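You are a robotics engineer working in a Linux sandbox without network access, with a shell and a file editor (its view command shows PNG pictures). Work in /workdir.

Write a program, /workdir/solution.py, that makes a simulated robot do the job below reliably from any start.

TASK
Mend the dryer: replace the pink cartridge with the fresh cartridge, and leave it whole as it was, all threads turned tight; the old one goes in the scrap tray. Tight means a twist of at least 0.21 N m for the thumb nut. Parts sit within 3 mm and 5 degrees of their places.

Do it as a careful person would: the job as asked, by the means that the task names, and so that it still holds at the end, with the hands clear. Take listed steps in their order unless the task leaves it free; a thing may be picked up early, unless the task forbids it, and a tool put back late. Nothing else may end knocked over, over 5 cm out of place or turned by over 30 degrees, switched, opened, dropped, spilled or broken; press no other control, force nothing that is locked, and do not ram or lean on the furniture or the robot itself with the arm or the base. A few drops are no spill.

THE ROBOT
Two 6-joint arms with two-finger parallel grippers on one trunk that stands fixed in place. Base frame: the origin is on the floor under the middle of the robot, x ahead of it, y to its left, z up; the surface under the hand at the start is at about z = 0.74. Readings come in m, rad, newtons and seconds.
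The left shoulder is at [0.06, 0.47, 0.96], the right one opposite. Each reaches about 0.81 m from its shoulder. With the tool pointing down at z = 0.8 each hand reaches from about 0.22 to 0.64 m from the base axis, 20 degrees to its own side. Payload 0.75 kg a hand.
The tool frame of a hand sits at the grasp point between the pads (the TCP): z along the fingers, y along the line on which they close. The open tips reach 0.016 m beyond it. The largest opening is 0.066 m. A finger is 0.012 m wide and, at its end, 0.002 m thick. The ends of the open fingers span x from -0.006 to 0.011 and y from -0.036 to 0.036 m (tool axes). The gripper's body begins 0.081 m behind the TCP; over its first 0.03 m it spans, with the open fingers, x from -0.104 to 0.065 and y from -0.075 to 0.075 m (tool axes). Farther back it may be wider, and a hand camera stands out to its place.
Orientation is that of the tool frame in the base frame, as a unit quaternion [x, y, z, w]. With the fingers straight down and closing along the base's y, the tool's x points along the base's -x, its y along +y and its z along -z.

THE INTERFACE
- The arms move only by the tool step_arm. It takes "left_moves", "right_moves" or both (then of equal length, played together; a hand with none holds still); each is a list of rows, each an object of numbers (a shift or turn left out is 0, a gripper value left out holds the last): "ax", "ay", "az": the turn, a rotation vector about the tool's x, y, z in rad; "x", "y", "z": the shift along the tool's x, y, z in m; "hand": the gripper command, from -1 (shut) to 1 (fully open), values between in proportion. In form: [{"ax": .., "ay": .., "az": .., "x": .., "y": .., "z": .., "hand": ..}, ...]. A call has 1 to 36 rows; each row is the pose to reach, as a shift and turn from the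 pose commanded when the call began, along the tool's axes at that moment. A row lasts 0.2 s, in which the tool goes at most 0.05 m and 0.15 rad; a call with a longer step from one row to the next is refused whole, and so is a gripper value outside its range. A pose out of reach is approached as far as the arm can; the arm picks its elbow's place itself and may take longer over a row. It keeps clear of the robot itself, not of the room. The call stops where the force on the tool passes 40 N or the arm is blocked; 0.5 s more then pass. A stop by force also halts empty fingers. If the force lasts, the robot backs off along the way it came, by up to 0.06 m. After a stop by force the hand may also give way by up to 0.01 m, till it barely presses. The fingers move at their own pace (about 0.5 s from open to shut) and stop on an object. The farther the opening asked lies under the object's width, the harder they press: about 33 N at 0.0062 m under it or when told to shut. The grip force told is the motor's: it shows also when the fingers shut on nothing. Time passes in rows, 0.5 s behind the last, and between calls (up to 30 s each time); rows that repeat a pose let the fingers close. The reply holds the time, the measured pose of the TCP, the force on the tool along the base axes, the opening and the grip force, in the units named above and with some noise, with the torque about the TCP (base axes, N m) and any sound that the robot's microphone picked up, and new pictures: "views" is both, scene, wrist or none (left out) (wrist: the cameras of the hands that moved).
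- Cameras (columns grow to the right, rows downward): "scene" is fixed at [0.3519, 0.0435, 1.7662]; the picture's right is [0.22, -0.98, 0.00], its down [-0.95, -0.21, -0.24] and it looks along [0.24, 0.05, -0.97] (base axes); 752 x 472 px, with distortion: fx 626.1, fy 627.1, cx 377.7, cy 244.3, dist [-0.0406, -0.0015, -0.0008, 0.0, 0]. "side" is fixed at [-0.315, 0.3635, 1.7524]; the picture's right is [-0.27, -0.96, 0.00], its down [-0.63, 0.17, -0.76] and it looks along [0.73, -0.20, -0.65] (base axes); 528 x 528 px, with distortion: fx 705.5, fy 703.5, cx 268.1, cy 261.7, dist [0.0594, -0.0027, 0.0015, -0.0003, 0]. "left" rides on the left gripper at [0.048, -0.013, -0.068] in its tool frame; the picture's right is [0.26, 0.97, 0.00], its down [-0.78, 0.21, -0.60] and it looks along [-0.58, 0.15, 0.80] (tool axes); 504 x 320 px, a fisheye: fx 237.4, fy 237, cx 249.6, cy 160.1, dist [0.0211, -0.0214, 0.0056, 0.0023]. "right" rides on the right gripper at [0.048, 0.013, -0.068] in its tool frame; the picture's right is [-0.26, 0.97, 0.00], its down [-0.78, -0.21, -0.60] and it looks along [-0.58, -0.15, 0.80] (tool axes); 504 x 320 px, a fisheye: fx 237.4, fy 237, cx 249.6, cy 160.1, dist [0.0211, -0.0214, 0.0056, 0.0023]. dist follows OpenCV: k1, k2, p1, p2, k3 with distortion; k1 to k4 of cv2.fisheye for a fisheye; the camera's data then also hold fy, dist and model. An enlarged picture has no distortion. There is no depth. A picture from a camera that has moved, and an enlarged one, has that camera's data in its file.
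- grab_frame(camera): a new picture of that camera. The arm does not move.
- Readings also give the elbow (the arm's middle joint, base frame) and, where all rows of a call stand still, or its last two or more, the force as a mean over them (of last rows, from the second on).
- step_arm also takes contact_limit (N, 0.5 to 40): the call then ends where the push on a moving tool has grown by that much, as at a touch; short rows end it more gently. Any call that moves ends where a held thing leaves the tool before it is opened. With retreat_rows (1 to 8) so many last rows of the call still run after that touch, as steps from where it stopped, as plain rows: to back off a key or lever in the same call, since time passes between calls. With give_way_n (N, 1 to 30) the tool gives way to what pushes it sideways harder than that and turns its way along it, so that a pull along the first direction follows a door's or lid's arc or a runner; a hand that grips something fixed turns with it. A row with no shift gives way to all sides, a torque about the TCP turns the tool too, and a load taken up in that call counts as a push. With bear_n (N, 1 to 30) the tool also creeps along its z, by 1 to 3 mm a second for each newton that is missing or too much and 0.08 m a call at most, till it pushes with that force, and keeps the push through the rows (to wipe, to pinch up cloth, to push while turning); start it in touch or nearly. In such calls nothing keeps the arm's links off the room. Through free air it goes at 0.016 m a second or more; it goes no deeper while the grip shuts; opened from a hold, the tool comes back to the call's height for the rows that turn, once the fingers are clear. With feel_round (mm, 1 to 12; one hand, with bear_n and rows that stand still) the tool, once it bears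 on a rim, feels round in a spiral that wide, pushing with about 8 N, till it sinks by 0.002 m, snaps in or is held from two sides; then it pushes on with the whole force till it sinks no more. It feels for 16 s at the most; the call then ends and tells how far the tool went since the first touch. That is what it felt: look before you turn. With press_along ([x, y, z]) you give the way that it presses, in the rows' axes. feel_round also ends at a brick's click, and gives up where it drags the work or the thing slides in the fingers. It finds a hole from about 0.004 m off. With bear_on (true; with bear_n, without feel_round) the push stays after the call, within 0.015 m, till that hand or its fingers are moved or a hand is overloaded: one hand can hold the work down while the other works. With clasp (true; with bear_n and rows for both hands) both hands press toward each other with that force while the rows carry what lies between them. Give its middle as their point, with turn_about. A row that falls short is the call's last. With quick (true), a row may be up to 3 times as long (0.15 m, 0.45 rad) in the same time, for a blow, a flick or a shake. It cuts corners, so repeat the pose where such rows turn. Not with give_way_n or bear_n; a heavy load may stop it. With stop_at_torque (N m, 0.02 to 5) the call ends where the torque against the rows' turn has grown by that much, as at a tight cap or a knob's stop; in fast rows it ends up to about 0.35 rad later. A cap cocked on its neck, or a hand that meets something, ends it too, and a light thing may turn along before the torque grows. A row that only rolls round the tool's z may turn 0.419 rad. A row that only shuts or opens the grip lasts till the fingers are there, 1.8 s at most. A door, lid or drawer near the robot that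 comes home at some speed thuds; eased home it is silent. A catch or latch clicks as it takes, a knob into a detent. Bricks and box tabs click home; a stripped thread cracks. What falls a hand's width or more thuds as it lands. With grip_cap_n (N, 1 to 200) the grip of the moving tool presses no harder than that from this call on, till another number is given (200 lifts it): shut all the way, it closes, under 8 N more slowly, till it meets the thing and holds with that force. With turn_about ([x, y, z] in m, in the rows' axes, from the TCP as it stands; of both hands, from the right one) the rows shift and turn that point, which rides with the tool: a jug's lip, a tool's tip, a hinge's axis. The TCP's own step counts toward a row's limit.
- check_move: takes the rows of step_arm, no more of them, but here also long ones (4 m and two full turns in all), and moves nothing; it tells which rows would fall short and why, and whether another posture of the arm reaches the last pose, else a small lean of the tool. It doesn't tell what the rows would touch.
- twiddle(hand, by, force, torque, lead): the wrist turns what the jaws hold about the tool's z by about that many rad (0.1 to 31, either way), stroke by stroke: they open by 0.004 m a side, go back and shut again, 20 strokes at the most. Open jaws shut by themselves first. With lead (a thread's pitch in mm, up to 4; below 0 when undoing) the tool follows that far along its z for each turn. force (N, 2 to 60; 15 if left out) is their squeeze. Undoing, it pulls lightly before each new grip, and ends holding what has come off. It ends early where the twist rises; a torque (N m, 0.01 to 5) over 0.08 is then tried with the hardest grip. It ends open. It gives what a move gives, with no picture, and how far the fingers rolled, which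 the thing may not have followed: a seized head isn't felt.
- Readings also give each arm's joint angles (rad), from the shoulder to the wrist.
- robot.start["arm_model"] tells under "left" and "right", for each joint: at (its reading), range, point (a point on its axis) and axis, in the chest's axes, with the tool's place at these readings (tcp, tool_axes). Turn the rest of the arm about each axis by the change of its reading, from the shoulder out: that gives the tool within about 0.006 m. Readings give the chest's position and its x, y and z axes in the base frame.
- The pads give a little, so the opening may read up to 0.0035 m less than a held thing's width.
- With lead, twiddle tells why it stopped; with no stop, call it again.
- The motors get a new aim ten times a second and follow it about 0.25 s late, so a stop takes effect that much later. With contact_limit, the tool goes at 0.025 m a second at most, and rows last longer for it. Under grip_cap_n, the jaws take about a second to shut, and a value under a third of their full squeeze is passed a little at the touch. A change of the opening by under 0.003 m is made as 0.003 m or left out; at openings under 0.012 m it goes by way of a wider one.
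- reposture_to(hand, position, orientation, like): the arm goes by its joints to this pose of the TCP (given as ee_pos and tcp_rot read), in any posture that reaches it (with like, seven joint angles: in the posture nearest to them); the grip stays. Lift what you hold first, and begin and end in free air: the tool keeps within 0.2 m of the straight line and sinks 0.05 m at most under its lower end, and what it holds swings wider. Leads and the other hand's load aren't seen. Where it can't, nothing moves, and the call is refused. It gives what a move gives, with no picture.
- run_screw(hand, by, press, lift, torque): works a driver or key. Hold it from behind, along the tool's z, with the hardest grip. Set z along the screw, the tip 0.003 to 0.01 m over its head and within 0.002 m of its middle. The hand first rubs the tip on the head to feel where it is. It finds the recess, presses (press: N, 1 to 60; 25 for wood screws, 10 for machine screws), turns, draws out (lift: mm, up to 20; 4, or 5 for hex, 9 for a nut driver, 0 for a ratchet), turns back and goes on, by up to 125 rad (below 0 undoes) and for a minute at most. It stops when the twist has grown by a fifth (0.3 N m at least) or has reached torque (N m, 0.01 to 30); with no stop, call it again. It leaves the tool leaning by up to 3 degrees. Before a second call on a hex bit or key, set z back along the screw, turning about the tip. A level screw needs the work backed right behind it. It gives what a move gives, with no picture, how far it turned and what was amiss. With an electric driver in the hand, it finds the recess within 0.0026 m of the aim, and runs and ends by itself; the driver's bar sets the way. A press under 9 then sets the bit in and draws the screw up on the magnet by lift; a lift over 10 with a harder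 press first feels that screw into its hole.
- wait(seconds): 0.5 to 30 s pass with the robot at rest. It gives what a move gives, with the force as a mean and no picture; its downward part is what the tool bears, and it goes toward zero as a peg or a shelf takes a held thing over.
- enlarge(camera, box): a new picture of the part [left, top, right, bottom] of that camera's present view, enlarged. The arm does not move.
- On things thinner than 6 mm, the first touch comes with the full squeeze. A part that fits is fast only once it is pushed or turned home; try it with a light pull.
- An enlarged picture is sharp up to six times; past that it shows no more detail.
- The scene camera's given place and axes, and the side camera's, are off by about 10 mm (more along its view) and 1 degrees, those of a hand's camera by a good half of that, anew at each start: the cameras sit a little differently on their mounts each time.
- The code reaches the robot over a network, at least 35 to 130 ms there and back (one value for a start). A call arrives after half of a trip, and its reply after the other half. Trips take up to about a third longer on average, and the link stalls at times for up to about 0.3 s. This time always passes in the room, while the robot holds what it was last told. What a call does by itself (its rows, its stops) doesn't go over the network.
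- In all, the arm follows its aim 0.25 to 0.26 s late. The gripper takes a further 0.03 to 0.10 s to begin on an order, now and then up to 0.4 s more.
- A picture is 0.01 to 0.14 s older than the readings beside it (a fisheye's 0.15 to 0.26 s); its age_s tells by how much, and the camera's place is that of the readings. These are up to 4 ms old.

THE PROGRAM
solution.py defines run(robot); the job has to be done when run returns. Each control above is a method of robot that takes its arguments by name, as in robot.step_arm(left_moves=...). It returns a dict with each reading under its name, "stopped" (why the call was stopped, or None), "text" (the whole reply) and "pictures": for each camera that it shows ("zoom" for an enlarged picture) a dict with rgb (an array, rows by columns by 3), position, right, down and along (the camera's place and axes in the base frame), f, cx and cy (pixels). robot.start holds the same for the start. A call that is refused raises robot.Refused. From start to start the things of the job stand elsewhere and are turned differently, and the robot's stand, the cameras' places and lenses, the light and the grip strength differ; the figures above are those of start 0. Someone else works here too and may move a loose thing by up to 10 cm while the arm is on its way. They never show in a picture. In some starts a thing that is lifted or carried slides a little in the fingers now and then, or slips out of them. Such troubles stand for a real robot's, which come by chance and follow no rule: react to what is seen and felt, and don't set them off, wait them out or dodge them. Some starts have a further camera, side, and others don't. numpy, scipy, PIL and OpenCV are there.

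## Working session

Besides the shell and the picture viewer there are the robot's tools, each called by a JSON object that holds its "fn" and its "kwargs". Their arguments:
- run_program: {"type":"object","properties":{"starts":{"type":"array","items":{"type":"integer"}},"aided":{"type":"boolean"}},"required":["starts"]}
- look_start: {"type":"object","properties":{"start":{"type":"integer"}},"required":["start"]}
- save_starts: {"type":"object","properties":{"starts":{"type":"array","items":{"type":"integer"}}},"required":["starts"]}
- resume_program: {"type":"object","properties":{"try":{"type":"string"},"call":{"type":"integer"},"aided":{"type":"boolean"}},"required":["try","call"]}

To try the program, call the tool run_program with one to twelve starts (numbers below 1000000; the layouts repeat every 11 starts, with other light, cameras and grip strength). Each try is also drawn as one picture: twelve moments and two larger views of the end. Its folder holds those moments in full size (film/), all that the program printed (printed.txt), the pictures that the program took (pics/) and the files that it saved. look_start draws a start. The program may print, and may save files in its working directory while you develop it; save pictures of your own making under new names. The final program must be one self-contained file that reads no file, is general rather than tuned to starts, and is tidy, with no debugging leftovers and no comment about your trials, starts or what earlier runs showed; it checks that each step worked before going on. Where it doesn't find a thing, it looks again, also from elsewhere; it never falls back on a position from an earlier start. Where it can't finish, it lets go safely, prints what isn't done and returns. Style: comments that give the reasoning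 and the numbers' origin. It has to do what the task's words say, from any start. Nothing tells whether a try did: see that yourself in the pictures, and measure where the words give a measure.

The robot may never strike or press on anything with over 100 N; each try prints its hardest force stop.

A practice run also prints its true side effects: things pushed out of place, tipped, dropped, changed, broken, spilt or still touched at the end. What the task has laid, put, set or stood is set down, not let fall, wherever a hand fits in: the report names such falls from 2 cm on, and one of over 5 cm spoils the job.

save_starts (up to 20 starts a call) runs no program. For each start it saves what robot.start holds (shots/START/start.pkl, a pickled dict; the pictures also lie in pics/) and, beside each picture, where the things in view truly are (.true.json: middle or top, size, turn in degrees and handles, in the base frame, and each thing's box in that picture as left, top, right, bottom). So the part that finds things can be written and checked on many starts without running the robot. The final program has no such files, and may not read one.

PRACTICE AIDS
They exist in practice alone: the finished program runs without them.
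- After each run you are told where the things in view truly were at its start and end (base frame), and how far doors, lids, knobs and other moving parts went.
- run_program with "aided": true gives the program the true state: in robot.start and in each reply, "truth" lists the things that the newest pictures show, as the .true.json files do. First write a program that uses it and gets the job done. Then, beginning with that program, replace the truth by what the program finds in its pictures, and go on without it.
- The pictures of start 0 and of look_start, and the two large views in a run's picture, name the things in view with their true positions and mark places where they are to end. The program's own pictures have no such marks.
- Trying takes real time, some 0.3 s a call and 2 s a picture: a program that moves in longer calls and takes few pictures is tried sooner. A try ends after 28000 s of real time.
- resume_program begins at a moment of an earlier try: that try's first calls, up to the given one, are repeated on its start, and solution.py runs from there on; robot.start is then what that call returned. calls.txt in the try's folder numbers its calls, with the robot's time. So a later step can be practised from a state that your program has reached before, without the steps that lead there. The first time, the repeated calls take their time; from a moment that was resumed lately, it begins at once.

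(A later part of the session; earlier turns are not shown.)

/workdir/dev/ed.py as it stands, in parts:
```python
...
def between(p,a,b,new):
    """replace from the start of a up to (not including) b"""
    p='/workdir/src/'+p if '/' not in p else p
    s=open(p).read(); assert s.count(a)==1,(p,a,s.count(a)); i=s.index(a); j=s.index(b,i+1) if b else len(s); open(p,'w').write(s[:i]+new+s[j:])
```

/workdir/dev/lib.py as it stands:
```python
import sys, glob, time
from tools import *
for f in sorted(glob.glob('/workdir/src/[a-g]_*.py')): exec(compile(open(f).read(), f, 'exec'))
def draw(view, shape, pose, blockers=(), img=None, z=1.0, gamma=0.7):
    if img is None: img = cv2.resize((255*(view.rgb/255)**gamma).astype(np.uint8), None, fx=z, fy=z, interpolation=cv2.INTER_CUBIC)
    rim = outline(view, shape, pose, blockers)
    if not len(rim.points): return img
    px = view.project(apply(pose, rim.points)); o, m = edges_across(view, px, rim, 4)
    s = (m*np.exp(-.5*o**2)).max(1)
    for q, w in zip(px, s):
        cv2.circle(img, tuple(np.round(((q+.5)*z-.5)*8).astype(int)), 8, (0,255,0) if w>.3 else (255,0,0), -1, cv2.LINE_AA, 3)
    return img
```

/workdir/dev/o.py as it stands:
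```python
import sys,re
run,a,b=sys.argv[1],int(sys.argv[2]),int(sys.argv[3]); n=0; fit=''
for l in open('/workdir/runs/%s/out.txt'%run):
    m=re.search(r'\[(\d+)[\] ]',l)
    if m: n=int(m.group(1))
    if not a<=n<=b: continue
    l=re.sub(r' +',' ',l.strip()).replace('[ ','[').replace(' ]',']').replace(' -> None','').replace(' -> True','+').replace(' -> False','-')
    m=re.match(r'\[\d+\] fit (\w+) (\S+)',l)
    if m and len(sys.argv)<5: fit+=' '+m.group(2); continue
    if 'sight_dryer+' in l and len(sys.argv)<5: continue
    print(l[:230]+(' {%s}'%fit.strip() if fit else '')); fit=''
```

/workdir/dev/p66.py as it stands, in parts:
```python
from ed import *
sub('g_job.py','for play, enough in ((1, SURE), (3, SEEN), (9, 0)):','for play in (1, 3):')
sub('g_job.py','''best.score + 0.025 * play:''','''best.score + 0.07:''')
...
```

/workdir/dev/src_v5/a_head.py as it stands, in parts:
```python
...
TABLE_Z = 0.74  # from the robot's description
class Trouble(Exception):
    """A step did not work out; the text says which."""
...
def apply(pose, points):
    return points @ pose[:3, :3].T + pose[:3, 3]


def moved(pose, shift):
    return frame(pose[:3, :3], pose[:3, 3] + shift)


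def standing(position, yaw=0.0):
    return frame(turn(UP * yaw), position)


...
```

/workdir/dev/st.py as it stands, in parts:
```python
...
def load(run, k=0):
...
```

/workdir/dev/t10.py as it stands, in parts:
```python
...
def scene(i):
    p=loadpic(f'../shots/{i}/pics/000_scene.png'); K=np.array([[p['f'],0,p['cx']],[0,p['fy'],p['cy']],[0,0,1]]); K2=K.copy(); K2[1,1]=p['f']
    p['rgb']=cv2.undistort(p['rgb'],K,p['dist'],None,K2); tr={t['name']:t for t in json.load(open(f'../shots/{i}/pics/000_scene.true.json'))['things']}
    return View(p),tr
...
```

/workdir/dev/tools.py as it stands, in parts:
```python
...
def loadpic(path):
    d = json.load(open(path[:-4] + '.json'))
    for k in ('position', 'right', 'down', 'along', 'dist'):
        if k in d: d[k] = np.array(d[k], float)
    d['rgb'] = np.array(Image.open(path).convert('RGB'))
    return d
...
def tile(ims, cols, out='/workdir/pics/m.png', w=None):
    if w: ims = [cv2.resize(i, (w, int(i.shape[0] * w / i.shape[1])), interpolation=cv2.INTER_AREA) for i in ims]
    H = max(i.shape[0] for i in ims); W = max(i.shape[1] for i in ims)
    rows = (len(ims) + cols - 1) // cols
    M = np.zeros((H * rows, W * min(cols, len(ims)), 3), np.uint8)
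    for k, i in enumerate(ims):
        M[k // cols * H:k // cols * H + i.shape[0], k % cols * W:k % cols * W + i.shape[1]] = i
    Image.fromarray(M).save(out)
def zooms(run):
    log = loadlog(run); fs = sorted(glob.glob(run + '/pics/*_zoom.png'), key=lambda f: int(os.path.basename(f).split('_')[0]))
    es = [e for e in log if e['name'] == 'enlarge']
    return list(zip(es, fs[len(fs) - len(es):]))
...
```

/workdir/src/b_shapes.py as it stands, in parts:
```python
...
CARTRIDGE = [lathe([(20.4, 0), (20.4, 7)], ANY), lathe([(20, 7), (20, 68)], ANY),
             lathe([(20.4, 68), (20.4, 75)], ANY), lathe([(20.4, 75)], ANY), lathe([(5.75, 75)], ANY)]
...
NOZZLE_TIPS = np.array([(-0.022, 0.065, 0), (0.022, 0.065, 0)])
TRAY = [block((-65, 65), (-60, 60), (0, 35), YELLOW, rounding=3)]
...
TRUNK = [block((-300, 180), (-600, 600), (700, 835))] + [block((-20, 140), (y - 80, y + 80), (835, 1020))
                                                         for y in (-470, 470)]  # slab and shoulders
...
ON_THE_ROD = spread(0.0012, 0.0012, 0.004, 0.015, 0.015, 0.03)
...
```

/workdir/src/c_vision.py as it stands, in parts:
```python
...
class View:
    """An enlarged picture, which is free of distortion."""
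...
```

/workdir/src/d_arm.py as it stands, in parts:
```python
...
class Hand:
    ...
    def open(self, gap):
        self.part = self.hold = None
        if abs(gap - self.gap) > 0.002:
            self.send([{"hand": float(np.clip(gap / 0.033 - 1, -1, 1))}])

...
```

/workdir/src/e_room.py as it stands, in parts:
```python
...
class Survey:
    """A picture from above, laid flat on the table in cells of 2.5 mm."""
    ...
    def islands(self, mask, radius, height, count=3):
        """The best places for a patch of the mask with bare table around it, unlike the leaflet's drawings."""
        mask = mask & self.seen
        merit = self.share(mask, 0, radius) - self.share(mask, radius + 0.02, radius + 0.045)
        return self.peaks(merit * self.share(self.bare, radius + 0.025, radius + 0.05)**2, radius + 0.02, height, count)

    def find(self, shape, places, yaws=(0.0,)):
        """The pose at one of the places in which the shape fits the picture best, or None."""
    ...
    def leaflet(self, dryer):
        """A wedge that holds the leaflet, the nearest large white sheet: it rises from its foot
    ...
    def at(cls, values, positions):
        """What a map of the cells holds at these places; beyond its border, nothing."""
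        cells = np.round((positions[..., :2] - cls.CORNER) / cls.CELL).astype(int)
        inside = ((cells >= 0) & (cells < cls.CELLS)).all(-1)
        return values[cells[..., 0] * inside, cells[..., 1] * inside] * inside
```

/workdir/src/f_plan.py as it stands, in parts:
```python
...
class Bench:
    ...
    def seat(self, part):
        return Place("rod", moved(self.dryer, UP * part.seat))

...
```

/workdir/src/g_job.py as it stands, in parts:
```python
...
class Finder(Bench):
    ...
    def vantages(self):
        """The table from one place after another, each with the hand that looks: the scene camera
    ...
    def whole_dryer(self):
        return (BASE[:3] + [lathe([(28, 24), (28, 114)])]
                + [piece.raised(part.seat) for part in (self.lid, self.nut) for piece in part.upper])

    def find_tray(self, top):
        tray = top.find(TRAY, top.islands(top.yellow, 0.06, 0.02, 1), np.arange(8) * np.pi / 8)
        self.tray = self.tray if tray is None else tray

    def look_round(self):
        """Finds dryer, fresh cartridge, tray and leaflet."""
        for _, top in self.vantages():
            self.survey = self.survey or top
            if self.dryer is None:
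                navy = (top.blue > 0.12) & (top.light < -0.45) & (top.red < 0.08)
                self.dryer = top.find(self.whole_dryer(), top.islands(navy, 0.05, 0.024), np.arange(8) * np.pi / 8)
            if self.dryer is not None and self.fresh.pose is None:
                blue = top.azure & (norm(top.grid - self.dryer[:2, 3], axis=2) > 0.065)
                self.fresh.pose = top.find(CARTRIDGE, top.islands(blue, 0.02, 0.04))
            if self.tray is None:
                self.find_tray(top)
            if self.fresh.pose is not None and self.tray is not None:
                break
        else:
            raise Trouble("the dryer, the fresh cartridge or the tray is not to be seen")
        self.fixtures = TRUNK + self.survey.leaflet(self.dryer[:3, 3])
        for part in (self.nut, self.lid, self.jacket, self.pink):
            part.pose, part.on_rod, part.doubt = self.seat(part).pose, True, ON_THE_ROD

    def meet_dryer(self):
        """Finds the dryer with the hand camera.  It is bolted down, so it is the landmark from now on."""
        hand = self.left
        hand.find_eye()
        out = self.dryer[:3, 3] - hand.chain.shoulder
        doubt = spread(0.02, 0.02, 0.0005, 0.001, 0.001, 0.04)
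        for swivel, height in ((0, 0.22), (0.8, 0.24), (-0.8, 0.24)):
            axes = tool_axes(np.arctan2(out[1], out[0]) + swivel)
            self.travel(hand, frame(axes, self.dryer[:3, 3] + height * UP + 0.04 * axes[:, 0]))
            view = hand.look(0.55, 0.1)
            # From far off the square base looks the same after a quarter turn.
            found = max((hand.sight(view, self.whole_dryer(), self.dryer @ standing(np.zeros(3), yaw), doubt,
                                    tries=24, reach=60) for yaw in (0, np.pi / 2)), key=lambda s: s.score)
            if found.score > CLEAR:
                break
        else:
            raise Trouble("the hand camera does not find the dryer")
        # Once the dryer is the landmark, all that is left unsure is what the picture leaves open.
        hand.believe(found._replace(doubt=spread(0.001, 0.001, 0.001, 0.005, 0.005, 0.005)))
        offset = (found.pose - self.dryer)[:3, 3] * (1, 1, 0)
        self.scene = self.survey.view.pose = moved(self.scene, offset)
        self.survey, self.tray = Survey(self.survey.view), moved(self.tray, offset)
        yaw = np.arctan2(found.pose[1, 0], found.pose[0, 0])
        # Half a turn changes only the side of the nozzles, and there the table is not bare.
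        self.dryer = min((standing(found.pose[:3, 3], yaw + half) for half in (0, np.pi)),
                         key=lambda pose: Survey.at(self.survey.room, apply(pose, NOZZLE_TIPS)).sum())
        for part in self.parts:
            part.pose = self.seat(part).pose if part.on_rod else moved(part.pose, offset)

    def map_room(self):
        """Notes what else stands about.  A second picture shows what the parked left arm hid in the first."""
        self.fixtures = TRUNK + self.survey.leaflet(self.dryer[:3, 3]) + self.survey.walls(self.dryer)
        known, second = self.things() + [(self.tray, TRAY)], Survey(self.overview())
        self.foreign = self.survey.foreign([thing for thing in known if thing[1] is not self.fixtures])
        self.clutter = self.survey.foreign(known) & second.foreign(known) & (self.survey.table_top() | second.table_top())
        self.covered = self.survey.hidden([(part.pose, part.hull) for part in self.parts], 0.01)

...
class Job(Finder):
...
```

{"fn": "save_starts", "kwargs": {"starts": [200,201,202,203,204,205,206,207,208,209,210,211,212,213,214,215,216,217,218,219]}}

```text
shots/200: start.pkl, pics/000_scene.true.json, pics/000_right.true.json, pics/000_left.true.json, pics/000_side.true.json
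shots/201: start.pkl, pics/000_scene.true.json, pics/000_right.true.json, pics/000_left.true.json, pics/000_side.true.json
shots/202: start.pkl, pics/000_scene.true.json, pics/000_right.true.json, pics/000_left.true.json, pics/000_side.true.json
shots/203: start.pkl, pics/000_scene.true.json, pics/000_right.true.json, pics/000_left.true.json, pics/000_side.true.json
shots/204: start.pkl, pics/000_scene.true.json, pics/000_right.true.json, pics/000_left.true.json, pics/000_side.true.json
shots/205: start.pkl, pics/000_scene.true.json, pics/000_right.true.json, pics/000_left.true.json, pics/000_side.true.json
shots/206: start.pkl, pics/000_scene.true.json, pics/000_right.true.json, pics/000_left.true.json, pics/000_side.true.json
shots/207: start.pkl, pics/000_scene.true.json, pics/000_right.true.json, pics/000_left.true.json, pics/000_side.true.json
shots/208: start.pkl, pics/000_scene.true.json, pics/000_right.true.json, pics/000_left.true.json, pics/000_side.true.json
shots/209: start.pkl, pics/000_scene.true.json, pics/000_right.true.json, pics/000_left.true.json, pics/000_side.true.json
shots/210: start.pkl, pics/000_scene.true.json, pics/000_right.true.json, pics/000_left.true.json, pics/000_side.true.json
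shots/211: start.pkl, pics/000_scene.true.json, pics/000_right.true.json, pics/000_left.true.json, pics/000_side.true.json
shots/212: start.pkl, pics/000_scene.true.json, pics/000_right.true.json, pics/000_left.true.json, pics/000_side.true.json
shots/213: start.pkl, pics/000_scene.true.json, pics/000_right.true.json, pics/000_left.true.json, pics/000_side.true.json
shots/214: start.pkl, pics/000_scene.true.json, pics/000_right.true.json, pics/000_left.true.json, pics/000_side.true.json
shots/215: start.pkl, pics/000_scene.true.json, pics/000_right.true.json, pics/000_left.true.json, pics/000_side.true.json
shots/216: start.pkl, pics/000_scene.true.json, pics/000_right.true.json, pics/000_left.true.json, pics/000_side.true.json
shots/217: start.pkl, pics/000_scene.true.json, pics/000_right.true.json, pics/000_left.true.json, pics/000_side.true.json
shots/218: start.pkl, pics/000_scene.true.json, pics/000_right.true.json, pics/000_left.true.json, pics/000_side.true.json
shots/219: start.pkl, pics/000_scene.true.json, pics/000_right.true.json, pics/000_left.true.json, pics/000_side.true.json
```

{"fn": "save_starts", "kwargs": {"starts": [220,221,222,223,224,225,226,227,228,229,230,231,232,233,234,235,236,237,238,239]}}

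```text
shots/220: start.pkl, pics/000_scene.true.json, pics/000_right.true.json, pics/000_left.true.json, pics/000_side.true.json
shots/221: start.pkl, pics/000_scene.true.json, pics/000_right.true.json, pics/000_left.true.json, pics/000_side.true.json
shots/222: start.pkl, pics/000_scene.true.json, pics/000_right.true.json, pics/000_left.true.json, pics/000_side.true.json
shots/223: start.pkl, pics/000_scene.true.json, pics/000_right.true.json, pics/000_left.true.json, pics/000_side.true.json
shots/224: start.pkl, pics/000_scene.true.json, pics/000_right.true.json, pics/000_left.true.json, pics/000_side.true.json
shots/225: start.pkl, pics/000_scene.true.json, pics/000_right.true.json, pics/000_left.true.json, pics/000_side.true.json
shots/226: start.pkl, pics/000_scene.true.json, pics/000_right.true.json, pics/000_left.true.json, pics/000_side.true.json
shots/227: start.pkl, pics/000_scene.true.json, pics/000_right.true.json, pics/000_left.true.json, pics/000_side.true.json
shots/228: start.pkl, pics/000_scene.true.json, pics/000_right.true.json, pics/000_left.true.json, pics/000_side.true.json
shots/229: start.pkl, pics/000_scene.true.json, pics/000_right.true.json, pics/000_left.true.json, pics/000_side.true.json
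shots/230: start.pkl, pics/000_scene.true.json, pics/000_right.true.json, pics/000_left.true.json, pics/000_side.true.json
shots/231: start.pkl, pics/000_scene.true.json, pics/000_right.true.json, pics/000_left.true.json, pics/000_side.true.json
shots/232: start.pkl, pics/000_scene.true.json, pics/000_right.true.json, pics/000_left.true.json, pics/000_side.true.json
shots/233: start.pkl, pics/000_scene.true.json, pics/000_right.true.json, pics/000_left.true.json, pics/000_side.true.json
shots/234: start.pkl, pics/000_scene.true.json, pics/000_right.true.json, pics/000_left.true.json, pics/000_side.true.json
shots/235: start.pkl, pics/000_scene.true.json, pics/000_right.true.json, pics/000_left.true.json, pics/000_side.true.json
shots/236: start.pkl, pics/000_scene.true.json, pics/000_right.true.json, pics/000_left.true.json, pics/000_side.true.json
shots/237: start.pkl, pics/000_scene.true.json, pics/000_right.true.json, pics/000_left.true.json, pics/000_side.true.json
shots/238: start.pkl, pics/000_scene.true.json, pics/000_right.true.json, pics/000_left.true.json, pics/000_side.true.json
shots/239: start.pkl, pics/000_scene.true.json, pics/000_right.true.json, pics/000_left.true.json, pics/000_side.true.json
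```

{"fn": "save_starts", "kwargs": {"starts": [240,241,242,243,244,245,246,247,248,249,250,251,252,253,254,255,256,257,258,259]}}

```text
shots/240: start.pkl, pics/000_scene.true.json, pics/000_right.true.json, pics/000_left.true.json, pics/000_side.true.json
shots/241: start.pkl, pics/000_scene.true.json, pics/000_right.true.json, pics/000_left.true.json, pics/000_side.true.json
shots/242: start.pkl, pics/000_scene.true.json, pics/000_right.true.json, pics/000_left.true.json, pics/000_side.true.json
shots/243: start.pkl, pics/000_scene.true.json, pics/000_right.true.json, pics/000_left.true.json, pics/000_side.true.json
shots/244: start.pkl, pics/000_scene.true.json, pics/000_right.true.json, pics/000_left.true.json, pics/000_side.true.json
shots/245: start.pkl, pics/000_scene.true.json, pics/000_right.true.json, pics/000_left.true.json, pics/000_side.true.json
shots/246: start.pkl, pics/000_scene.true.json, pics/000_right.true.json, pics/000_left.true.json, pics/000_side.true.json
shots/247: start.pkl, pics/000_scene.true.json, pics/000_right.true.json, pics/000_left.true.json, pics/000_side.true.json
shots/248: start.pkl, pics/000_scene.true.json, pics/000_right.true.json, pics/000_left.true.json, pics/000_side.true.json
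shots/249: start.pkl, pics/000_scene.true.json, pics/000_right.true.json, pics/000_left.true.json, pics/000_side.true.json
shots/250: start.pkl, pics/000_scene.true.json, pics/000_right.true.json, pics/000_left.true.json, pics/000_side.true.json
shots/251: start.pkl, pics/000_scene.true.json, pics/000_right.true.json, pics/000_left.true.json, pics/000_side.true.json
shots/252: start.pkl, pics/000_scene.true.json, pics/000_right.true.json, pics/000_left.true.json, pics/000_side.true.json
shots/253: start.pkl, pics/000_scene.true.json, pics/000_right.true.json, pics/000_left.true.json, pics/000_side.true.json
shots/254: start.pkl, pics/000_scene.true.json, pics/000_right.true.json, pics/000_left.true.json, pics/000_side.true.json
shots/255: start.pkl, pics/000_scene.true.json, pics/000_right.true.json, pics/000_left.true.json, pics/000_side.true.json
shots/256: start.pkl, pics/000_scene.true.json, pics/000_right.true.json, pics/000_left.true.json, pics/000_side.true.json
shots/257: start.pkl, pics/000_scene.true.json, pics/000_right.true.json, pics/000_left.true.json, pics/000_side.true.json
shots/258: start.pkl, pics/000_scene.true.json, pics/000_right.true.json, pics/000_left.true.json, pics/000_side.true.json
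shots/259: start.pkl, pics/000_scene.true.json, pics/000_right.true.json, pics/000_left.true.json, pics/000_side.true.json
```

```bash
cd /workdir/dev && cat t15.py | head -30; cat > t89.py <<'E'
# first look on saved starts (undistorted start picture)
from lib import *
import json
def pic(n):
    p=pickle.load(open('/workdir/shots/%d/start.pkl'%n,'rb')); c=p['pictures']['scene']
    K=np.array([[c['f'],0,c['cx']],[0,c.get('fy',c['f']),c['cy']],[0,0,1]]); K2=K.copy(); K2[1,1]=c['f']
    q=dict(c); q['rgb']=cv2.undistort(c['rgb'],K,np.array(c['dist'],float),None,K2)
    T={t['name']:t for t in json.load(open('/workdir/shots/%d/pics/000_scene.true.json'%n))['things']}
    return p,View(q),T
def tr(T,n): return np.array(T[n].get('centre') or T[n]['top'])[:2] if n in T else np.full(2,np.nan)
if __name__=='__main__':
  np.set_printoptions(precision=0)
  for n in map(int,sys.argv[1:]):
    p,v,T=pic(n)
    class R: start=p
    j=Job(R); j.vantages=lambda: iter([(None,Survey(v))])
    try: j.look_round()
    except Trouble: pass
    e=[(x[:2,3]-tr(T,k))*1e3 if x is not None else None for x,k in ((j.dryer,'clear jacket'),(j.fresh.pose,'fresh cartridge'),(j.tray,'gel tray'))]
    print(n,*e,'' if len(j.fixtures)>3 else 'NO LEAFLET',flush=True)
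E
export OMP_NUM_THREADS=1; (python3 t89.py $(seq 200 229) > o1.txt &  python3 t89.py $(seq 230 259) > o2.txt; wait); cat o1.txt o2.txt
```

```text
from lib import *
for s in range(20):
    st = pickle.load(open('/workdir/shots/%d/start.pkl'%s,'rb'))
    import t10
    V,tr=t10.scene(s); S=Survey(V)
    n,lab=cv2.connectedComponents(S.bare.astype(np.uint8))
    pts=S.grid[S.bare]
    out=[]
    for a in (np.radians(45),np.radians(-45)):
        d=np.array([np.cos(a),np.sin(a)]); v=pts@d
        out.append((v.max().round(3), np.percentile(v,99.8).round(3)))
    print(s,out,'dryer',[round(float(np.array(tr['thumb nut']['centre'][:2])@np.array([np.cos(a),np.sin(a)])),3) for a in np.radians([45,-45])] if 'thumb nut' in tr else '')
200 [-12. -15.] [-13. -12.] [-9. -8.] 
201 [22. 24.] [20. 23.] [19. 21.] 
202 [ 2. 16.] [ 5. 16.] [10. 12.] 
203 [14. -1.] [13. -3.] [ 9. -1.] 
204 [12. 11.] [11. 10.] [ 9. 12.] 
205 [-3. 15.] [-6. 14.] [-9. 22.] 
206 [11. -4.] [11. -1.] [17.  1.] 
207 [-20.  -4.] [-18.  -4.] [-19.  -5.] 
208 [-5. 22.] [-3. 22.] [-2. 22.] 
209 [  6. -25.] [  7. -23.] [  9. -27.] 
210 [-10. -15.] [-11. -12.] [ -8. -13.] 
211 [5. 7.] [5. 6.] [3. 3.] 
212 [12. -7.] [11. -7.] None NO LEAFLET
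213 [4. 9.] [3. 9.] [-0.  7.] 
214 [-2. -8.] [-6. -9.] [-5. -3.] 
215 [ 5. 32.] [10. 30.] [ 9. 25.] 
216 [16. -3.] [18. -4.] [17. -7.] 
217 [-12. -14.] [-15. -11.] [-10. -11.] 
218 [-3.  1.] [-2.  1.] [-2.  1.] 
219 [  7. -20.] [  8. -20.] [  5. -17.] 
220 [ 24. -17.] [ 22. -15.] [ 25. -12.] 
221 [3. 1.] [1. 4.] [4. 7.] 
222 [ 28. -11.] [ 25. -11.] [24. -9.] 
223 [ -5. -17.] [ -4. -16.] [ -5. -12.] 
224 [-2. 15.] [-1. 16.] [-1. 16.] 
225 [-18.  -7.] [-17.  -5.] [-16.  -6.] 
226 [-7. 10.] [-8. 13.] [-5. 17.] 
227 [13. 13.] [12. 13.] [14. 12.] 
228 [9. 6.] [9. 6.] [9. 8.] 
229 [ 5. -8.] [ 5. -6.] [ 6. -2.] 
230 [-2. 12.] [ 0. 16.] None NO LEAFLET
231 [-2. -5.] [-1. -6.] [ -2. -10.] 
232 [26. 17.] [27. 15.] [24. 16.] 
233 [10. 11.] [ 9. 13.] [13. 13.] 
234 [23. -5.] [19. -5.] [13. -9.] 
235 [-8.  4.] [-5.  5.] [-2.  3.] 
236 [16.  8.] [14.  8.] [14. 11.] 
237 [-11.   4.] None [-6.  3.] NO LEAFLET
238 [ -3. -18.] [ -3. -16.] [ -0. -13.] 
239 [-5. -8.] [-6. -7.] [-3. -7.] 
240 [ -2. -16.] [ -2. -14.] [ -4. -15.] 
241 [16. -9.] [15. -7.] None NO LEAFLET
242 [-10.   7.] [-7.  8.] [-4.  6.] 
243 [-7. -3.] [-6. -2.] [-6. -1.] 
244 [-15.   3.] [-17.   3.] [-17.   7.] 
245 [18. 14.] [18. 14.] [20. 16.] 
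246 [-12.  -4.] [-10.  -3.] [-8. -2.] 
247 [ -3. -28.] [ -1. -26.] [ -1. -29.] 
248 [-27. -17.] [-25. -14.] [-24. -14.] 
249 [-11.   4.] [-13.   3.] [-16.   5.] 
250 [8. 5.] [11.  4.] [8. 0.] 
251 [ 4. -2.] [ 4. -2.] [3. 1.] 
252 [-14.  -3.] [-14.  -2.] [-11.   4.] 
253 [13.  7.] [12.  5.] [10.  7.] 
254 [ 17. -15.] [ 17. -13.] [ 17. -14.] 
255 [9. 8.] [15.  8.] [19. -0.] 
256 [4. 8.] [3. 9.] [4. 7.] 
257 [ 1. 10.] [ 2. 10.] [ 4. 12.] 
258 [ 1. -4.] [ 1. -3.] [ 1. -4.] 
259 [4. 5.] [5. 6.] [5. 7.] 
```

```bash
cd /workdir/dev && cat > t90.py <<'E'
from t89 import *
ims=[]
for n in map(int,sys.argv[1:]):
    p,v,T=pic(n); top=Survey(v); im=top.rgb.astype(np.uint8).copy(); a=im.copy(); a[top.yellow]=(255,0,255); a[top.azure]=(0,255,255)
    ims+=[x[40:300,140:480][::-1,::-1] for x in (im,a)]
tile(ims,4)
E
python3 t90.py 212 230 241 237
```

```text
(no output)
```

View /workdir/pics/m.png

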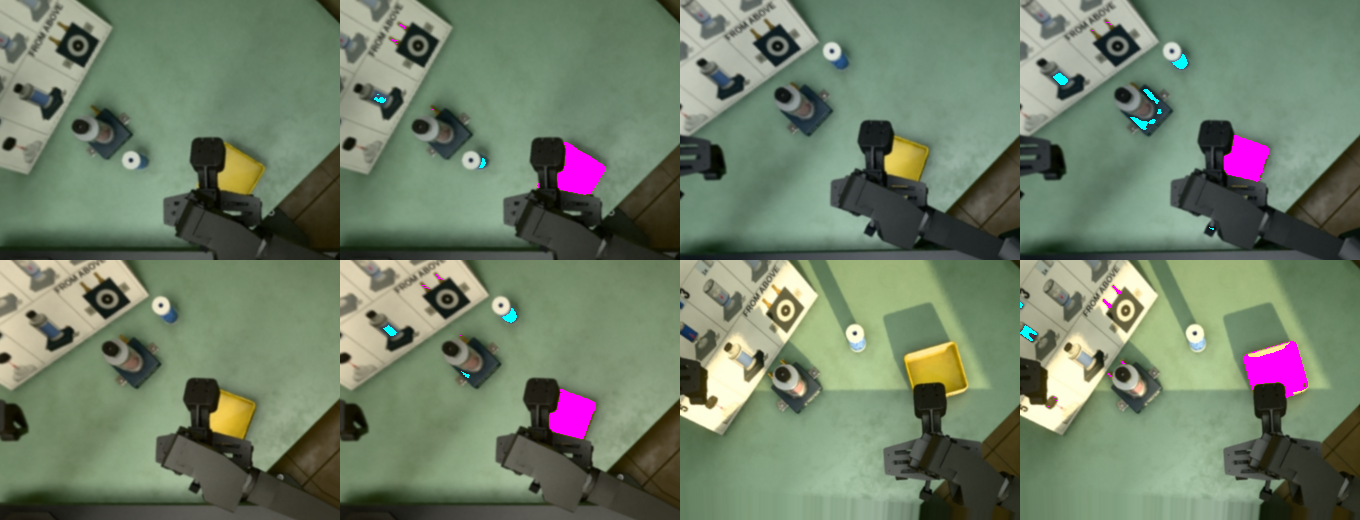

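```bash
cd /workdir/dev && cat > t91.py <<'E'
from t89 import *
np.set_printoptions(precision=0)
def views():
    r='/workdir/runs/034_start30'; Z=[f for e,f in zooms(r) if e['kw']['camera']=='scene']
    yield 30,View(loadpic(Z[0])),{'clear jacket':{'centre':[.521,.264]},'fresh cartridge':{'centre':[.6,.137]}}
    for n in map(int,sys.argv[1:]):
        p,v,T=pic(n); yield n,v,T
for n,v,T in views():
    top=Survey(v); d,f=tr(T,'clear jacket'),tr(T,'fresh cartridge'); out=[]
    for m in ((top.blue > 0.12) & (top.light < -0.45) & (top.red < 0.08), (top.blue > 0.0) & (top.light < -0.1)&~top.bare, (top.light<0)&~top.bare&~top.yellow):
        e=[norm(q[:2]-d)*1e3 for q in top.islands(m,0.05,0.024)]; out.append('%3.0f(%d)'%(min(e),np.argmin(e)) if e else '  -   ')
    far=norm(top.grid-d,axis=2)>0.065
    for m,h in ((top.azure&far,0.04),((top.blue>0.05)&(top.light>-0.3)&far,0.06)):
        e=[norm(q[:2]-f)*1e3 for q in top.islands(m,0.02,h)]; out.append('%3.0f(%d)'%(min(e),np.argmin(e)) if e else '  -   ')
    print(n,*out)
E
python3 t91.py $(seq 200 259) | paste - - 
```

```text
30 108(0)  37(0) 149(1)  33(0)  27(0)	200  19(0)  15(0)  12(0)  23(0)  15(0)
201  27(0)  29(0)  27(0)  11(0) 274(2)	202  10(0)  12(0)  10(1)   5(0)  13(0)
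203  16(0)  18(0)  21(0)  13(0)  13(0)	204   8(0)   6(0)  10(1)   5(0)   9(0)
205  15(0)  20(0)  22(0)  13(0)  13(1)	206  16(0)  14(0)  19(1)   8(0)  11(0)
207  19(0)  19(0)  14(0)  28(0)  18(0)	208  20(0)  23(0)  25(0)  17(0)  20(0)
209  28(0)  25(0)  27(0)  26(0)  27(0)	210  28(0)  26(0)  27(0)  24(0)  15(0)
211   7(0)   9(0)  14(0)   5(0)   8(0)	212  16(0)  17(0)  22(0)  23(0)  15(0)
213   4(0)   6(0)   2(1)   5(0)   6(0)	214   5(0)  10(0)   5(0)  17(0)  10(0)
215  24(0)  21(0)  19(2)  23(0)  30(0)	216  14(0)  16(0)  19(0)  14(0)  21(0)
217  35(0)  35(0)  36(0)  31(0)  19(0)	218   3(0)   5(0)   8(0)  15(0)   3(0)
219  26(0)  23(0)  22(0)  30(0)  23(0)	220  30(0)  30(0)  33(0)  26(0)  28(0)
221  10(0)  10(1)   9(1)   5(1)   5(0)	222  30(0)  32(0)  33(0)  24(0)  28(0)
223  20(0)  18(0)  21(0)  34(0)  23(0)	224   8(0)  12(0)  10(0)   2(0) 221(0)
225  17(0)  14(0)  14(0)  31(0)  19(0)	226  13(0)  11(0)  11(0)  16(0)  15(0)
227  19(0)  19(0)  25(0)   6(0)  18(0)	228   5(0)   5(0)   8(0)   5(0)  10(0)
229   8(0)   7(0)  11(1)  20(0)   8(0)	230  12(0)  14(0)  14(0)  13(0)  12(0)
231  10(0)   6(0)   7(0)  20(0)   6(0)	232  23(0)  26(0)  22(0)  19(0)  29(0)
233  15(0)  16(0)  20(0)   6(0)  15(0)	234  20(0)  18(0)  18(1)  15(0)  17(0)
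235  16(0)  15(0)  13(1)  10(0)   5(0)	236  19(0)  21(0)  24(0)   7(0)  15(0)
237  22(0)  19(1)  20(1)   -     23(0)	238  16(0)  11(0)  11(0)  30(0)  17(0)
239  22(0)  22(0)  24(1)  24(0)  13(0)	240  16(0)  13(0)  14(0)  33(0)  17(0)
241  21(0)  20(0)  21(0)  17(0)  16(1)	242  11(0)  13(0)  12(0)  16(0)  13(0)
243  18(0)  13(0)  20(1)  16(0)   7(0)	244  13(0)  14(0)  10(0)  22(0)  15(0)
245  23(0)  25(0)  28(0)  10(0)   5(0)	246  23(0)  25(0)  19(1)  24(0)  13(0)
247  31(0)  29(0)  29(0)  33(0)  27(0)	248  42(0)  40(0)  43(0)  45(0)  28(0)
249  12(0)  12(0)  12(0)  19(0)  10(0)	250   5(0)   5(0)   6(0)   4(0)  12(0)
251   4(0)   5(0)  11(0)  11(0)   6(0)	252  14(0)  14(0)   9(0)  26(0)  15(0)
253  14(0)  14(0)  21(0)   4(0)  13(0)	254  27(0)  26(0)  26(1)  19(0)  21(0)
255  12(0)  12(0)  15(1)   3(0)  15(0)	256  12(0)  14(0)  19(0)   6(0)   3(1)
257   5(0)   5(0)   6(0)   7(0)   7(0)	258   5(0)   5(0)   5(0)  16(0)   6(0)
259   7(0)   2(0)   7(0)   5(0)   7(0)	
```

```bash
cd /workdir/dev && cat > p70.py <<'E'
from ed import *
between('g_job.py','    def find_tray(self, top):','    def meet_dryer(self):','''    def find_tray(self, top):
        tray = top.find(TRAY, top.islands(top.yellow, 0.06, 0.02, 1), np.arange(8) * np.pi / 8)
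        self.tray = self.tray if tray is None else tray

    def find_fresh(self, top):
        """By its blue body or, since sunlight can bleach that, by its white cap."""
        apart = norm(top.grid - self.dryer[:2, 3], axis=2) > 0.065
        pale = (top.blue > 0.05) & (top.light > -0.3)
        pose = top.find(CARTRIDGE, top.islands(top.azure & apart, 0.02, 0.04) + top.islands(pale & apart, 0.02, 0.06, 2))
        self.fresh.pose = self.fresh.pose if pose is None else pose

    def look_round(self):
        """Finds dryer, fresh cartridge, tray and leaflet."""
        for _, top in self.vantages():
            self.survey = self.survey or top
            if self.dryer is None:
                slate = (top.blue > 0) & (top.light < -0.1) & ~top.bare
                self.dryer = top.find(self.whole_dryer(), top.islands(slate, 0.05, 0.024), np.arange(8) * np.pi / 8)
            if self.dryer is not None and self.fresh.pose is None:
                self.find_fresh(top)
            if self.tray is None:
                self.find_tray(top)
            if self.fresh.pose is not None and self.tray is not None:
                break
        else:
            raise Trouble("the dryer, the fresh cartridge or the tray is not to be seen")
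        self.fixtures = TRUNK + self.survey.leaflet(self.dryer[:3, 3])
        self.put_dryer(self.dryer)

    def put_dryer(self, pose):
        self.dryer = pose
        for part in (self.nut, self.lid, self.jacket, self.pink):
            part.pose, part.on_rod, part.doubt = self.seat(part).pose, True, ON_THE_ROD

''')
between('g_job.py','        offset = (found.pose - self.dryer)[:3, 3] * (1, 1, 0)','    def map_room(self):','''        self.align_scene(found.pose[:3, 3], np.arctan2(found.pose[1, 0], found.pose[0, 0]))

    def align_scene(self, foot, yaw):
        """The scene camera's map of the table is up to 40 mm off; the dryer in it tells by how much."""
        spots = [foot + (x, y, 0) for x, y in itertools.product((-0.025, 0, 0.025), repeat=2)]
        seen = self.survey.find(self.whole_dryer(), spots, [yaw])
        if seen is not None:
            self.scene = self.survey.view.pose = moved(self.scene, (foot - seen[:3, 3]) * (1, 1, 0))
            self.survey = Survey(self.survey.view)
        # Half a turn changes only the side of the nozzles, and there the table is not bare.
        self.put_dryer(min((standing(foot, yaw + half) for half in (0, np.pi)),
                           key=lambda pose: Survey.at(self.survey.room, apply(pose, NOZZLE_TIPS)).sum()))
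        self.find_fresh(self.survey)
        self.find_tray(self.survey)

''')
E
cp -r ../src src_v6; python3 p70.py; cat > t92.py <<'E'
from t89 import *
np.set_printoptions(precision=0)
def views():
    if sys.argv[1]=='200':
        r='/workdir/runs/034_start30'; Z=[f for e,f in zooms(r) if e['kw']['camera']=='scene']
        yield 30,pic(200)[0],View(loadpic(Z[0])),{'clear jacket':{'centre':[.521,.264],'yaw':-45},'fresh cartridge':{'centre':[.6,.137]},'gel tray':{'top':[.404,.055]}}
    for n in map(int,sys.argv[1:]): yield n,*pic(n)
for n,p,v,T in views():
    class R: start=p
    j=Job(R); j.scene=v.pose.copy(); j.vantages=lambda: iter([(None,Survey(v))]); t=time.time()
    try: j.look_round()
    except Trouble: pass
    d=tr(T,'clear jacket'); first=(j.dryer[:2,3]-d)*1e3 if j.dryer is not None else None; p0=v.pose[:2,3].copy()
    j.align_scene(np.r_[d,TABLE_Z],np.radians(T['clear jacket']['yaw']))
    e=[(x[:2,3]-tr(T,k))*1e3 if x is not None else None for x,k in ((j.fresh.pose,'fresh cartridge'),(j.tray,'gel tray'))]
    print(n,(first+(j.scene[:2,3]-p0)*1e3) if first is not None else None,*e,'%.0f'%np.degrees(np.arctan2(j.dryer[1,0],j.dryer[0,0])),'%.0fs'%(time.time()-t),flush=True)
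E
export OMP_NUM_THREADS=1; (python3 t92.py $(seq 200 229) > o1.txt &  python3 t92.py $(seq 230 259) > o2.txt; wait); cat o1.txt o2.txt | paste - -
```

```text
30 [-0. -0.] [-3. -4.] [-7. -2.] -45 5s	200 [-0.  0.] [-1.  3.] [3. 7.] -45 4s
201 [-0. -0.] [-2. -1.] [-3. -4.] -45 5s	202 [-0. -0.] [ 3. -0.] [ 9. -4.] -45 4s
203 [-0.  0.] [-1. -1.] [-5.  0.] -45 5s	204 [ 0. -0.] [-1. -1.] [-2.  0.] -45 5s
205 [-0. -0.] [-3. -1.] [-6.  7.] -45 5s	206 [-0. -0.] [0. 3.] [6. 4.] -45 5s
207 [ 0. -0.] [2. 1.] [ 1. -1.] -45 5s	208 [ 0. -0.] [2. 0.] [2. 0.] -45 5s
209 [0. 0.] [1. 2.] [ 3. -2.] -45 6s	210 [0. 0.] [-1.  3.] [2. 2.] -45 5s
211 [-0. -0.] [ 1. -1.] [-2. -4.] -45 4s	212 [ 0. -0.] [-2.  0.] None -45 3s
213 [0. 0.] [-1.  0.] [-4. -1.] -45 4s	214 [-0.  0.] [-4. -1.] [-3.  5.] -45 4s
215 [ 0. -0.] [ 5. -3.] [ 4. -7.] -45 3s	216 [-0. -0.] [ 1. -1.] [ 0. -3.] -45 3s
217 [-0. -0.] [-3.  3.] [2. 3.] -45 5s	218 [0. 0.] [1. 0.] [1. 1.] -45 3s
219 [-0.  0.] [0. 0.] [-2.  4.] -45 4s	220 [-0. -0.] [-2.  2.] [1. 5.] -45 5s
221 [-0.  0.] [-2.  3.] [1. 6.] -45 3s	222 [-0. -0.] [-3.  0.] [-4.  2.] -45 4s
223 [-0. -0.] [0. 1.] [-0.  5.] -45 4s	224 [-0. -0.] [1. 0.] [1. 1.] -45 4s
225 [-0. -0.] [1. 1.] [1. 1.] -45 5s	226 [-0. -0.] [-1.  3.] [3. 7.] -45 3s
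227 [-0. -0.] [-0.  0.] [ 2. -1.] -45 4s	228 [ 0. -0.] [1. 0.] [1. 2.] -45 4s
229 [-0. -0.] [-0.  2.] [1. 5.] -45 4s	230 [0. 0.] [3. 4.] None -45 5s
231 [0. 0.] [ 2. -0.] [ 0. -5.] -45 4s	232 [-0. -0.] [ 1. -2.] [-2. -1.] -45 4s
233 [-0.  0.] [-1.  2.] [3. 2.] -45 4s	234 [-0. -0.] [-3.  0.] [-9. -4.] -45 5s
235 [0. 0.] [3. 1.] [ 6. -1.] -45 4s	236 [-0.  0.] [-2. -0.] [-2.  3.] -45 3s
237 [-0.  0.] [2. 0.] [ 5. -1.] -45 3s	238 [0. 0.] [-0.  2.] [3. 6.] -45 4s
239 [-0.  0.] [-1.  0.] [2. 0.] -45 4s	240 [-0.  0.] [0. 2.] [-2.  1.] -45 3s
241 [-0. -0.] [-0.  2.] None -45 5s	242 [-0.  0.] [3. 1.] [ 6. -1.] -45 3s
243 [-0. -0.] [1. 1.] [1. 2.] -45 5s	244 [-0.  0.] [-1.  0.] [-2.  4.] -45 4s
245 [-0. -0.] [-1. -1.] [1. 1.] -45 4s	246 [-0. -0.] [2. 1.] [4. 2.] -45 4s
247 [-0. -0.] [1. 2.] [ 1. -1.] -45 4s	248 [ 0. -0.] [3. 3.] [4. 3.] -45 5s
249 [0. 0.] [-2. -1.] [-5.  1.] -45 4s	250 [-0. -0.] [ 4. -0.] [ 0. -4.] -45 4s
251 [ 0. -0.] [0. 0.] [-1.  3.] -45 5s	252 [0. 0.] [-0.  1.] [3. 7.] -45 4s
253 [-0. -0.] [-1. -2.] [-2. -1.] -45 5s	254 [-0. -0.] [0. 3.] [0. 1.] -45 4s
255 [-0.  0.] [ 6. -0.] [ 9. -8.] -45 3s	256 [0. 0.] [-1.  1.] [-1. -1.] -45 4s
257 [-0. -0.] [2. 1.] [3. 3.] -45 5s	258 [ 0. -0.] [1. 1.] [0. 0.] -45 4s
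259 [ 0. -0.] [0. 1.] [1. 2.] -45 4s	
```

```bash
cd /workdir && for r in runs/03[0-4]*; do echo -n "$(basename $r | cut -c3-) $(grep 'fit dryer' $r/out.txt | awk '{printf "%s ", $4}')| "; done; echo; cd dev; python3 o.py 034_start30 300 420 | cut -c1-170 | head -50
```

```text
0_start3 0.59 0.53 | 0_start4 0.53 0.47 | 0_start6 0.55 0.51 | 0_start8 0.60 0.54 | 1_start0 | 2_start14 0.47 0.42 | 2_start15 0.44 0.41 | 2_start17 0.62 0.55 | 2_start18 0.56 0.51 | 2_start19 0.51 0.46 | 2_start20 0.59 0.52 | 2_start21 0.59 0.54 | 2_start22 0.60 0.53 | 2_start23 0.49 0.45 | 2_start24 0.47 0.41 | 2_start27 0.57 0.51 | 2_start33 0.54 0.48 | 3_start0 | 4_start19 0.51 0.46 | 4_start21 0.60 0.54 | 4_start22 0.60 0.54 | 4_start23 0.50 0.45 | 4_start24 0.47 0.41 | 4_start25 0.47 0.43 | 4_start26 0.55 0.49 | 4_start27 0.58 0.51 | 4_start28 0.62 0.54 | 4_start29 0.55 0.52 | 4_start30 0.46 0.42 | 4_start31 0.48 0.43 | 
Trying again: the fresh cartridge is not where it was {0.12 0.13}
[303 t642] get_clear L fresh
[304 t646] get_clear R fresh
[304 t646] search fresh
[309] spot fresh cartridge 0.27 [425. 687. 784.] tilt 82
[310] spot fresh cartridge 0.07 [367. 570. 753.] tilt 92
[311] spot fresh cartridge 0.06 [353. 388. 760.] tilt 90
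[312] spot fresh cartridge 0.21 [505. 349. 788.] tilt 90
[313] spot fresh cartridge 0.09 [602. 202. 740.] tilt 85
[314] spot fresh cartridge 0.19 [579. 366. 761.] tilt 84
[318] spot fresh cartridge 0.64 [457. 670. 760.] tilt 90
[318] search+ fallen [457. 669. 760.] tilt 90 (36s)
[318] plan -> Leg(16.95 left lean -35 table[420. 660. 740.]) (12s)
[318 t697] pick fresh left lean -35
[322] sight_part fresh [-38.4 376.9 20.4] tilt 90.1 err [9.7 10.8 -0.1 0.9 0.2 1.] {0.54}
[331] STOP stopped in row 5 (left hand): the force on the tool passed its limit at 40 N (the readings are from after the stop); the commanded pose is now the measured one
Trying again: the left arm was stopped: stopped in row 5 (left hand): the force on the tool passed its limit at 40 N (the readings are from after the stop); the commanded
[331 t731] get_clear L fresh
[332 t733] get_clear R fresh
[332 t733] search fresh
[336] spot fresh cartridge 0.58 [425. 680. 792.] tilt 89
[337] spot fresh cartridge 0.07 [369. 556. 764.] tilt 88
[338] spot fresh cartridge 0.07 [346. 390. 755.] tilt 90
[339] spot fresh cartridge 0.20 [506. 351. 784.] tilt 90
[340] spot fresh cartridge 0.08 [597. 200. 744.] tilt 90
[341] spot fresh cartridge 0.17 [570. 346. 770.] tilt 88
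[341] search+ fallen [425. 709. 760.] tilt 90 (20s)
[341] plan -> Leg(17.09 left lean 42 table[340. 680. 740.]) (11s)
[341 t740] pick fresh left lean 42
Trying again: the fresh cartridge is not where it was {0.10 0.24}
[346 t785] get_clear L fresh
[347 t789] get_clear R fresh
[347 t789] search fresh
[352] spot fresh cartridge 0.58 [425. 680. 792.] tilt 89
[353] spot fresh cartridge 0.05 [370. 561. 763.] tilt 87
[354] spot fresh cartridge 0.07 [371. 408. 767.] tilt 1
[355] spot fresh cartridge 0.21 [506. 350. 786.] tilt 90
[356] spot fresh cartridge 0.09 [603. 205. 737.] tilt 89
[357] spot fresh cartridge 0.20 [578. 363. 766.] tilt 85
[357] search+ fallen [425. 709. 760.] tilt 90 (19s)
[357] plan -> Leg(17.09 left lean 42 table[340. 680. 740.]) (10s)
[357 t800] pick fresh left lean 42
Trying again: the fresh cartridge is not where it was {0.10 0.26}
[362 t841] get_clear L fresh
[363 t845] get_clear R fresh
[363 t845] search fresh
[368] spot fresh cartridge 0.34 [425. 685. 786.] tilt 58
[369] spot fresh cartridge 0.07 [368. 547. 804.] tilt 28
[370] spot fresh cartridge 0.05 [348. 383. 752.] tilt 90
[371] spot fresh cartridge 0.21 [506. 350. 785.] tilt 90
```

```bash
cd /workdir/dev && python3 o.py 034_start30 200 300 | cut -c1-190 | grep -v lower | tail -32; ls ../runs/034_start30/state*; cat t71.py
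```

```text
[268] spot fresh cartridge 0.20 [505. 349. 787.] tilt 90
[269] spot fresh cartridge 0.09 [602. 204. 740.] tilt 91
[270] spot fresh cartridge 0.21 [570. 344. 776.] tilt 88
[270] search+ fallen [425. 709. 760.] tilt 90 (23s)
[270] plan -> Leg(16.97 left lean -48 table[340. 680. 740.]) (16s)
[270 t470] pick fresh left lean -48
Trying again: the fresh cartridge is not where it was {0.10 0.11}
[275 t518] get_clear L fresh
[276 t523] get_clear R fresh
[276 t523] search fresh
[280] spot fresh cartridge 0.58 [425. 680. 792.] tilt 89
[281] spot fresh cartridge 0.08 [367. 556. 763.] tilt 90
[282] spot fresh cartridge 0.06 [349. 377. 761.] tilt 88
[283] spot fresh cartridge 0.20 [506. 351. 784.] tilt 90
[284] spot fresh cartridge 0.09 [604. 210. 726.] tilt 90
[285] spot fresh cartridge 0.17 [567. 344. 750.] tilt 92
[285] search+ fallen [425. 709. 760.] tilt 90 (24s)
[285] plan -> Leg(16.97 left lean -48 table[340. 680. 740.]) (19s)
[285 t530] pick fresh left lean -48
Trying again: the fresh cartridge is not where it was {0.10 0.09}
[289 t578] get_clear L fresh
[290 t583] get_clear R fresh
[290 t583] search fresh
[293] spot fresh cartridge 0.33 [425. 686. 786.] tilt 58
[294] spot fresh cartridge 0.07 [409. 532. 765.] tilt 90
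[295] spot fresh cartridge 0.07 [353. 393. 756.] tilt 90
[296] spot fresh cartridge 0.22 [506. 350. 784.] tilt 90
[297] spot fresh cartridge 0.09 [602. 206. 732.] tilt 89
[298] spot fresh cartridge 0.19 [571. 348. 770.] tilt 86
[298] search- fallen [425. 694. 777.] tilt 58 LEANING (37s)
[298] plan -> Leg(14.95 left lean 10 rod[520.8 266.2 771.])
[298 t589] pick fresh left lean 10
../runs/034_start30/state_125.pkl
../runs/034_start30/state_163.pkl
../runs/034_start30/state_187.pkl
../runs/034_start30/state_228.pkl
../runs/034_start30/state_25.pkl
from st import *
_go=go
def go(j,part,goal):
    s=''; t=time.time()
    for k in range(6):
        if j.place_of(part).kind==goal: break
        try: leg=j.plan(part,goal)
        except Trouble as e: s+=' FAIL'; break
        h=leg.grip.hand; sh=[h and j.joints_for(h,j.posture(h,part,leg.grip.hold,p).tool)[1] for p in (leg.grip.source,leg.place)]
        part.pose=leg.place.pose; part.on_rod=leg.place.kind=='rod'
        s+=' %s%.0f c%.1f sh%.2f/%.2f %s%s;'%(h.side[0],np.degrees(leg.grip.lean),leg.cost,*sh,leg.place.kind,'' if part.on_rod else str((part.pose[:2,3]*100).round().astype(int)))
    return s+' %.0fs'%(time.time()-t)
for i in map(int,sys.argv[1:]):
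    j=load(RUNS[i]); print(i,*[part.name[:3]+go(j,part,goal) for part,goal in ((j.nut,'table'),(j.lid,'table'),(j.jacket,'table'),(j.pink,'tray'),(j.fresh,'rod'))],flush=True)
```

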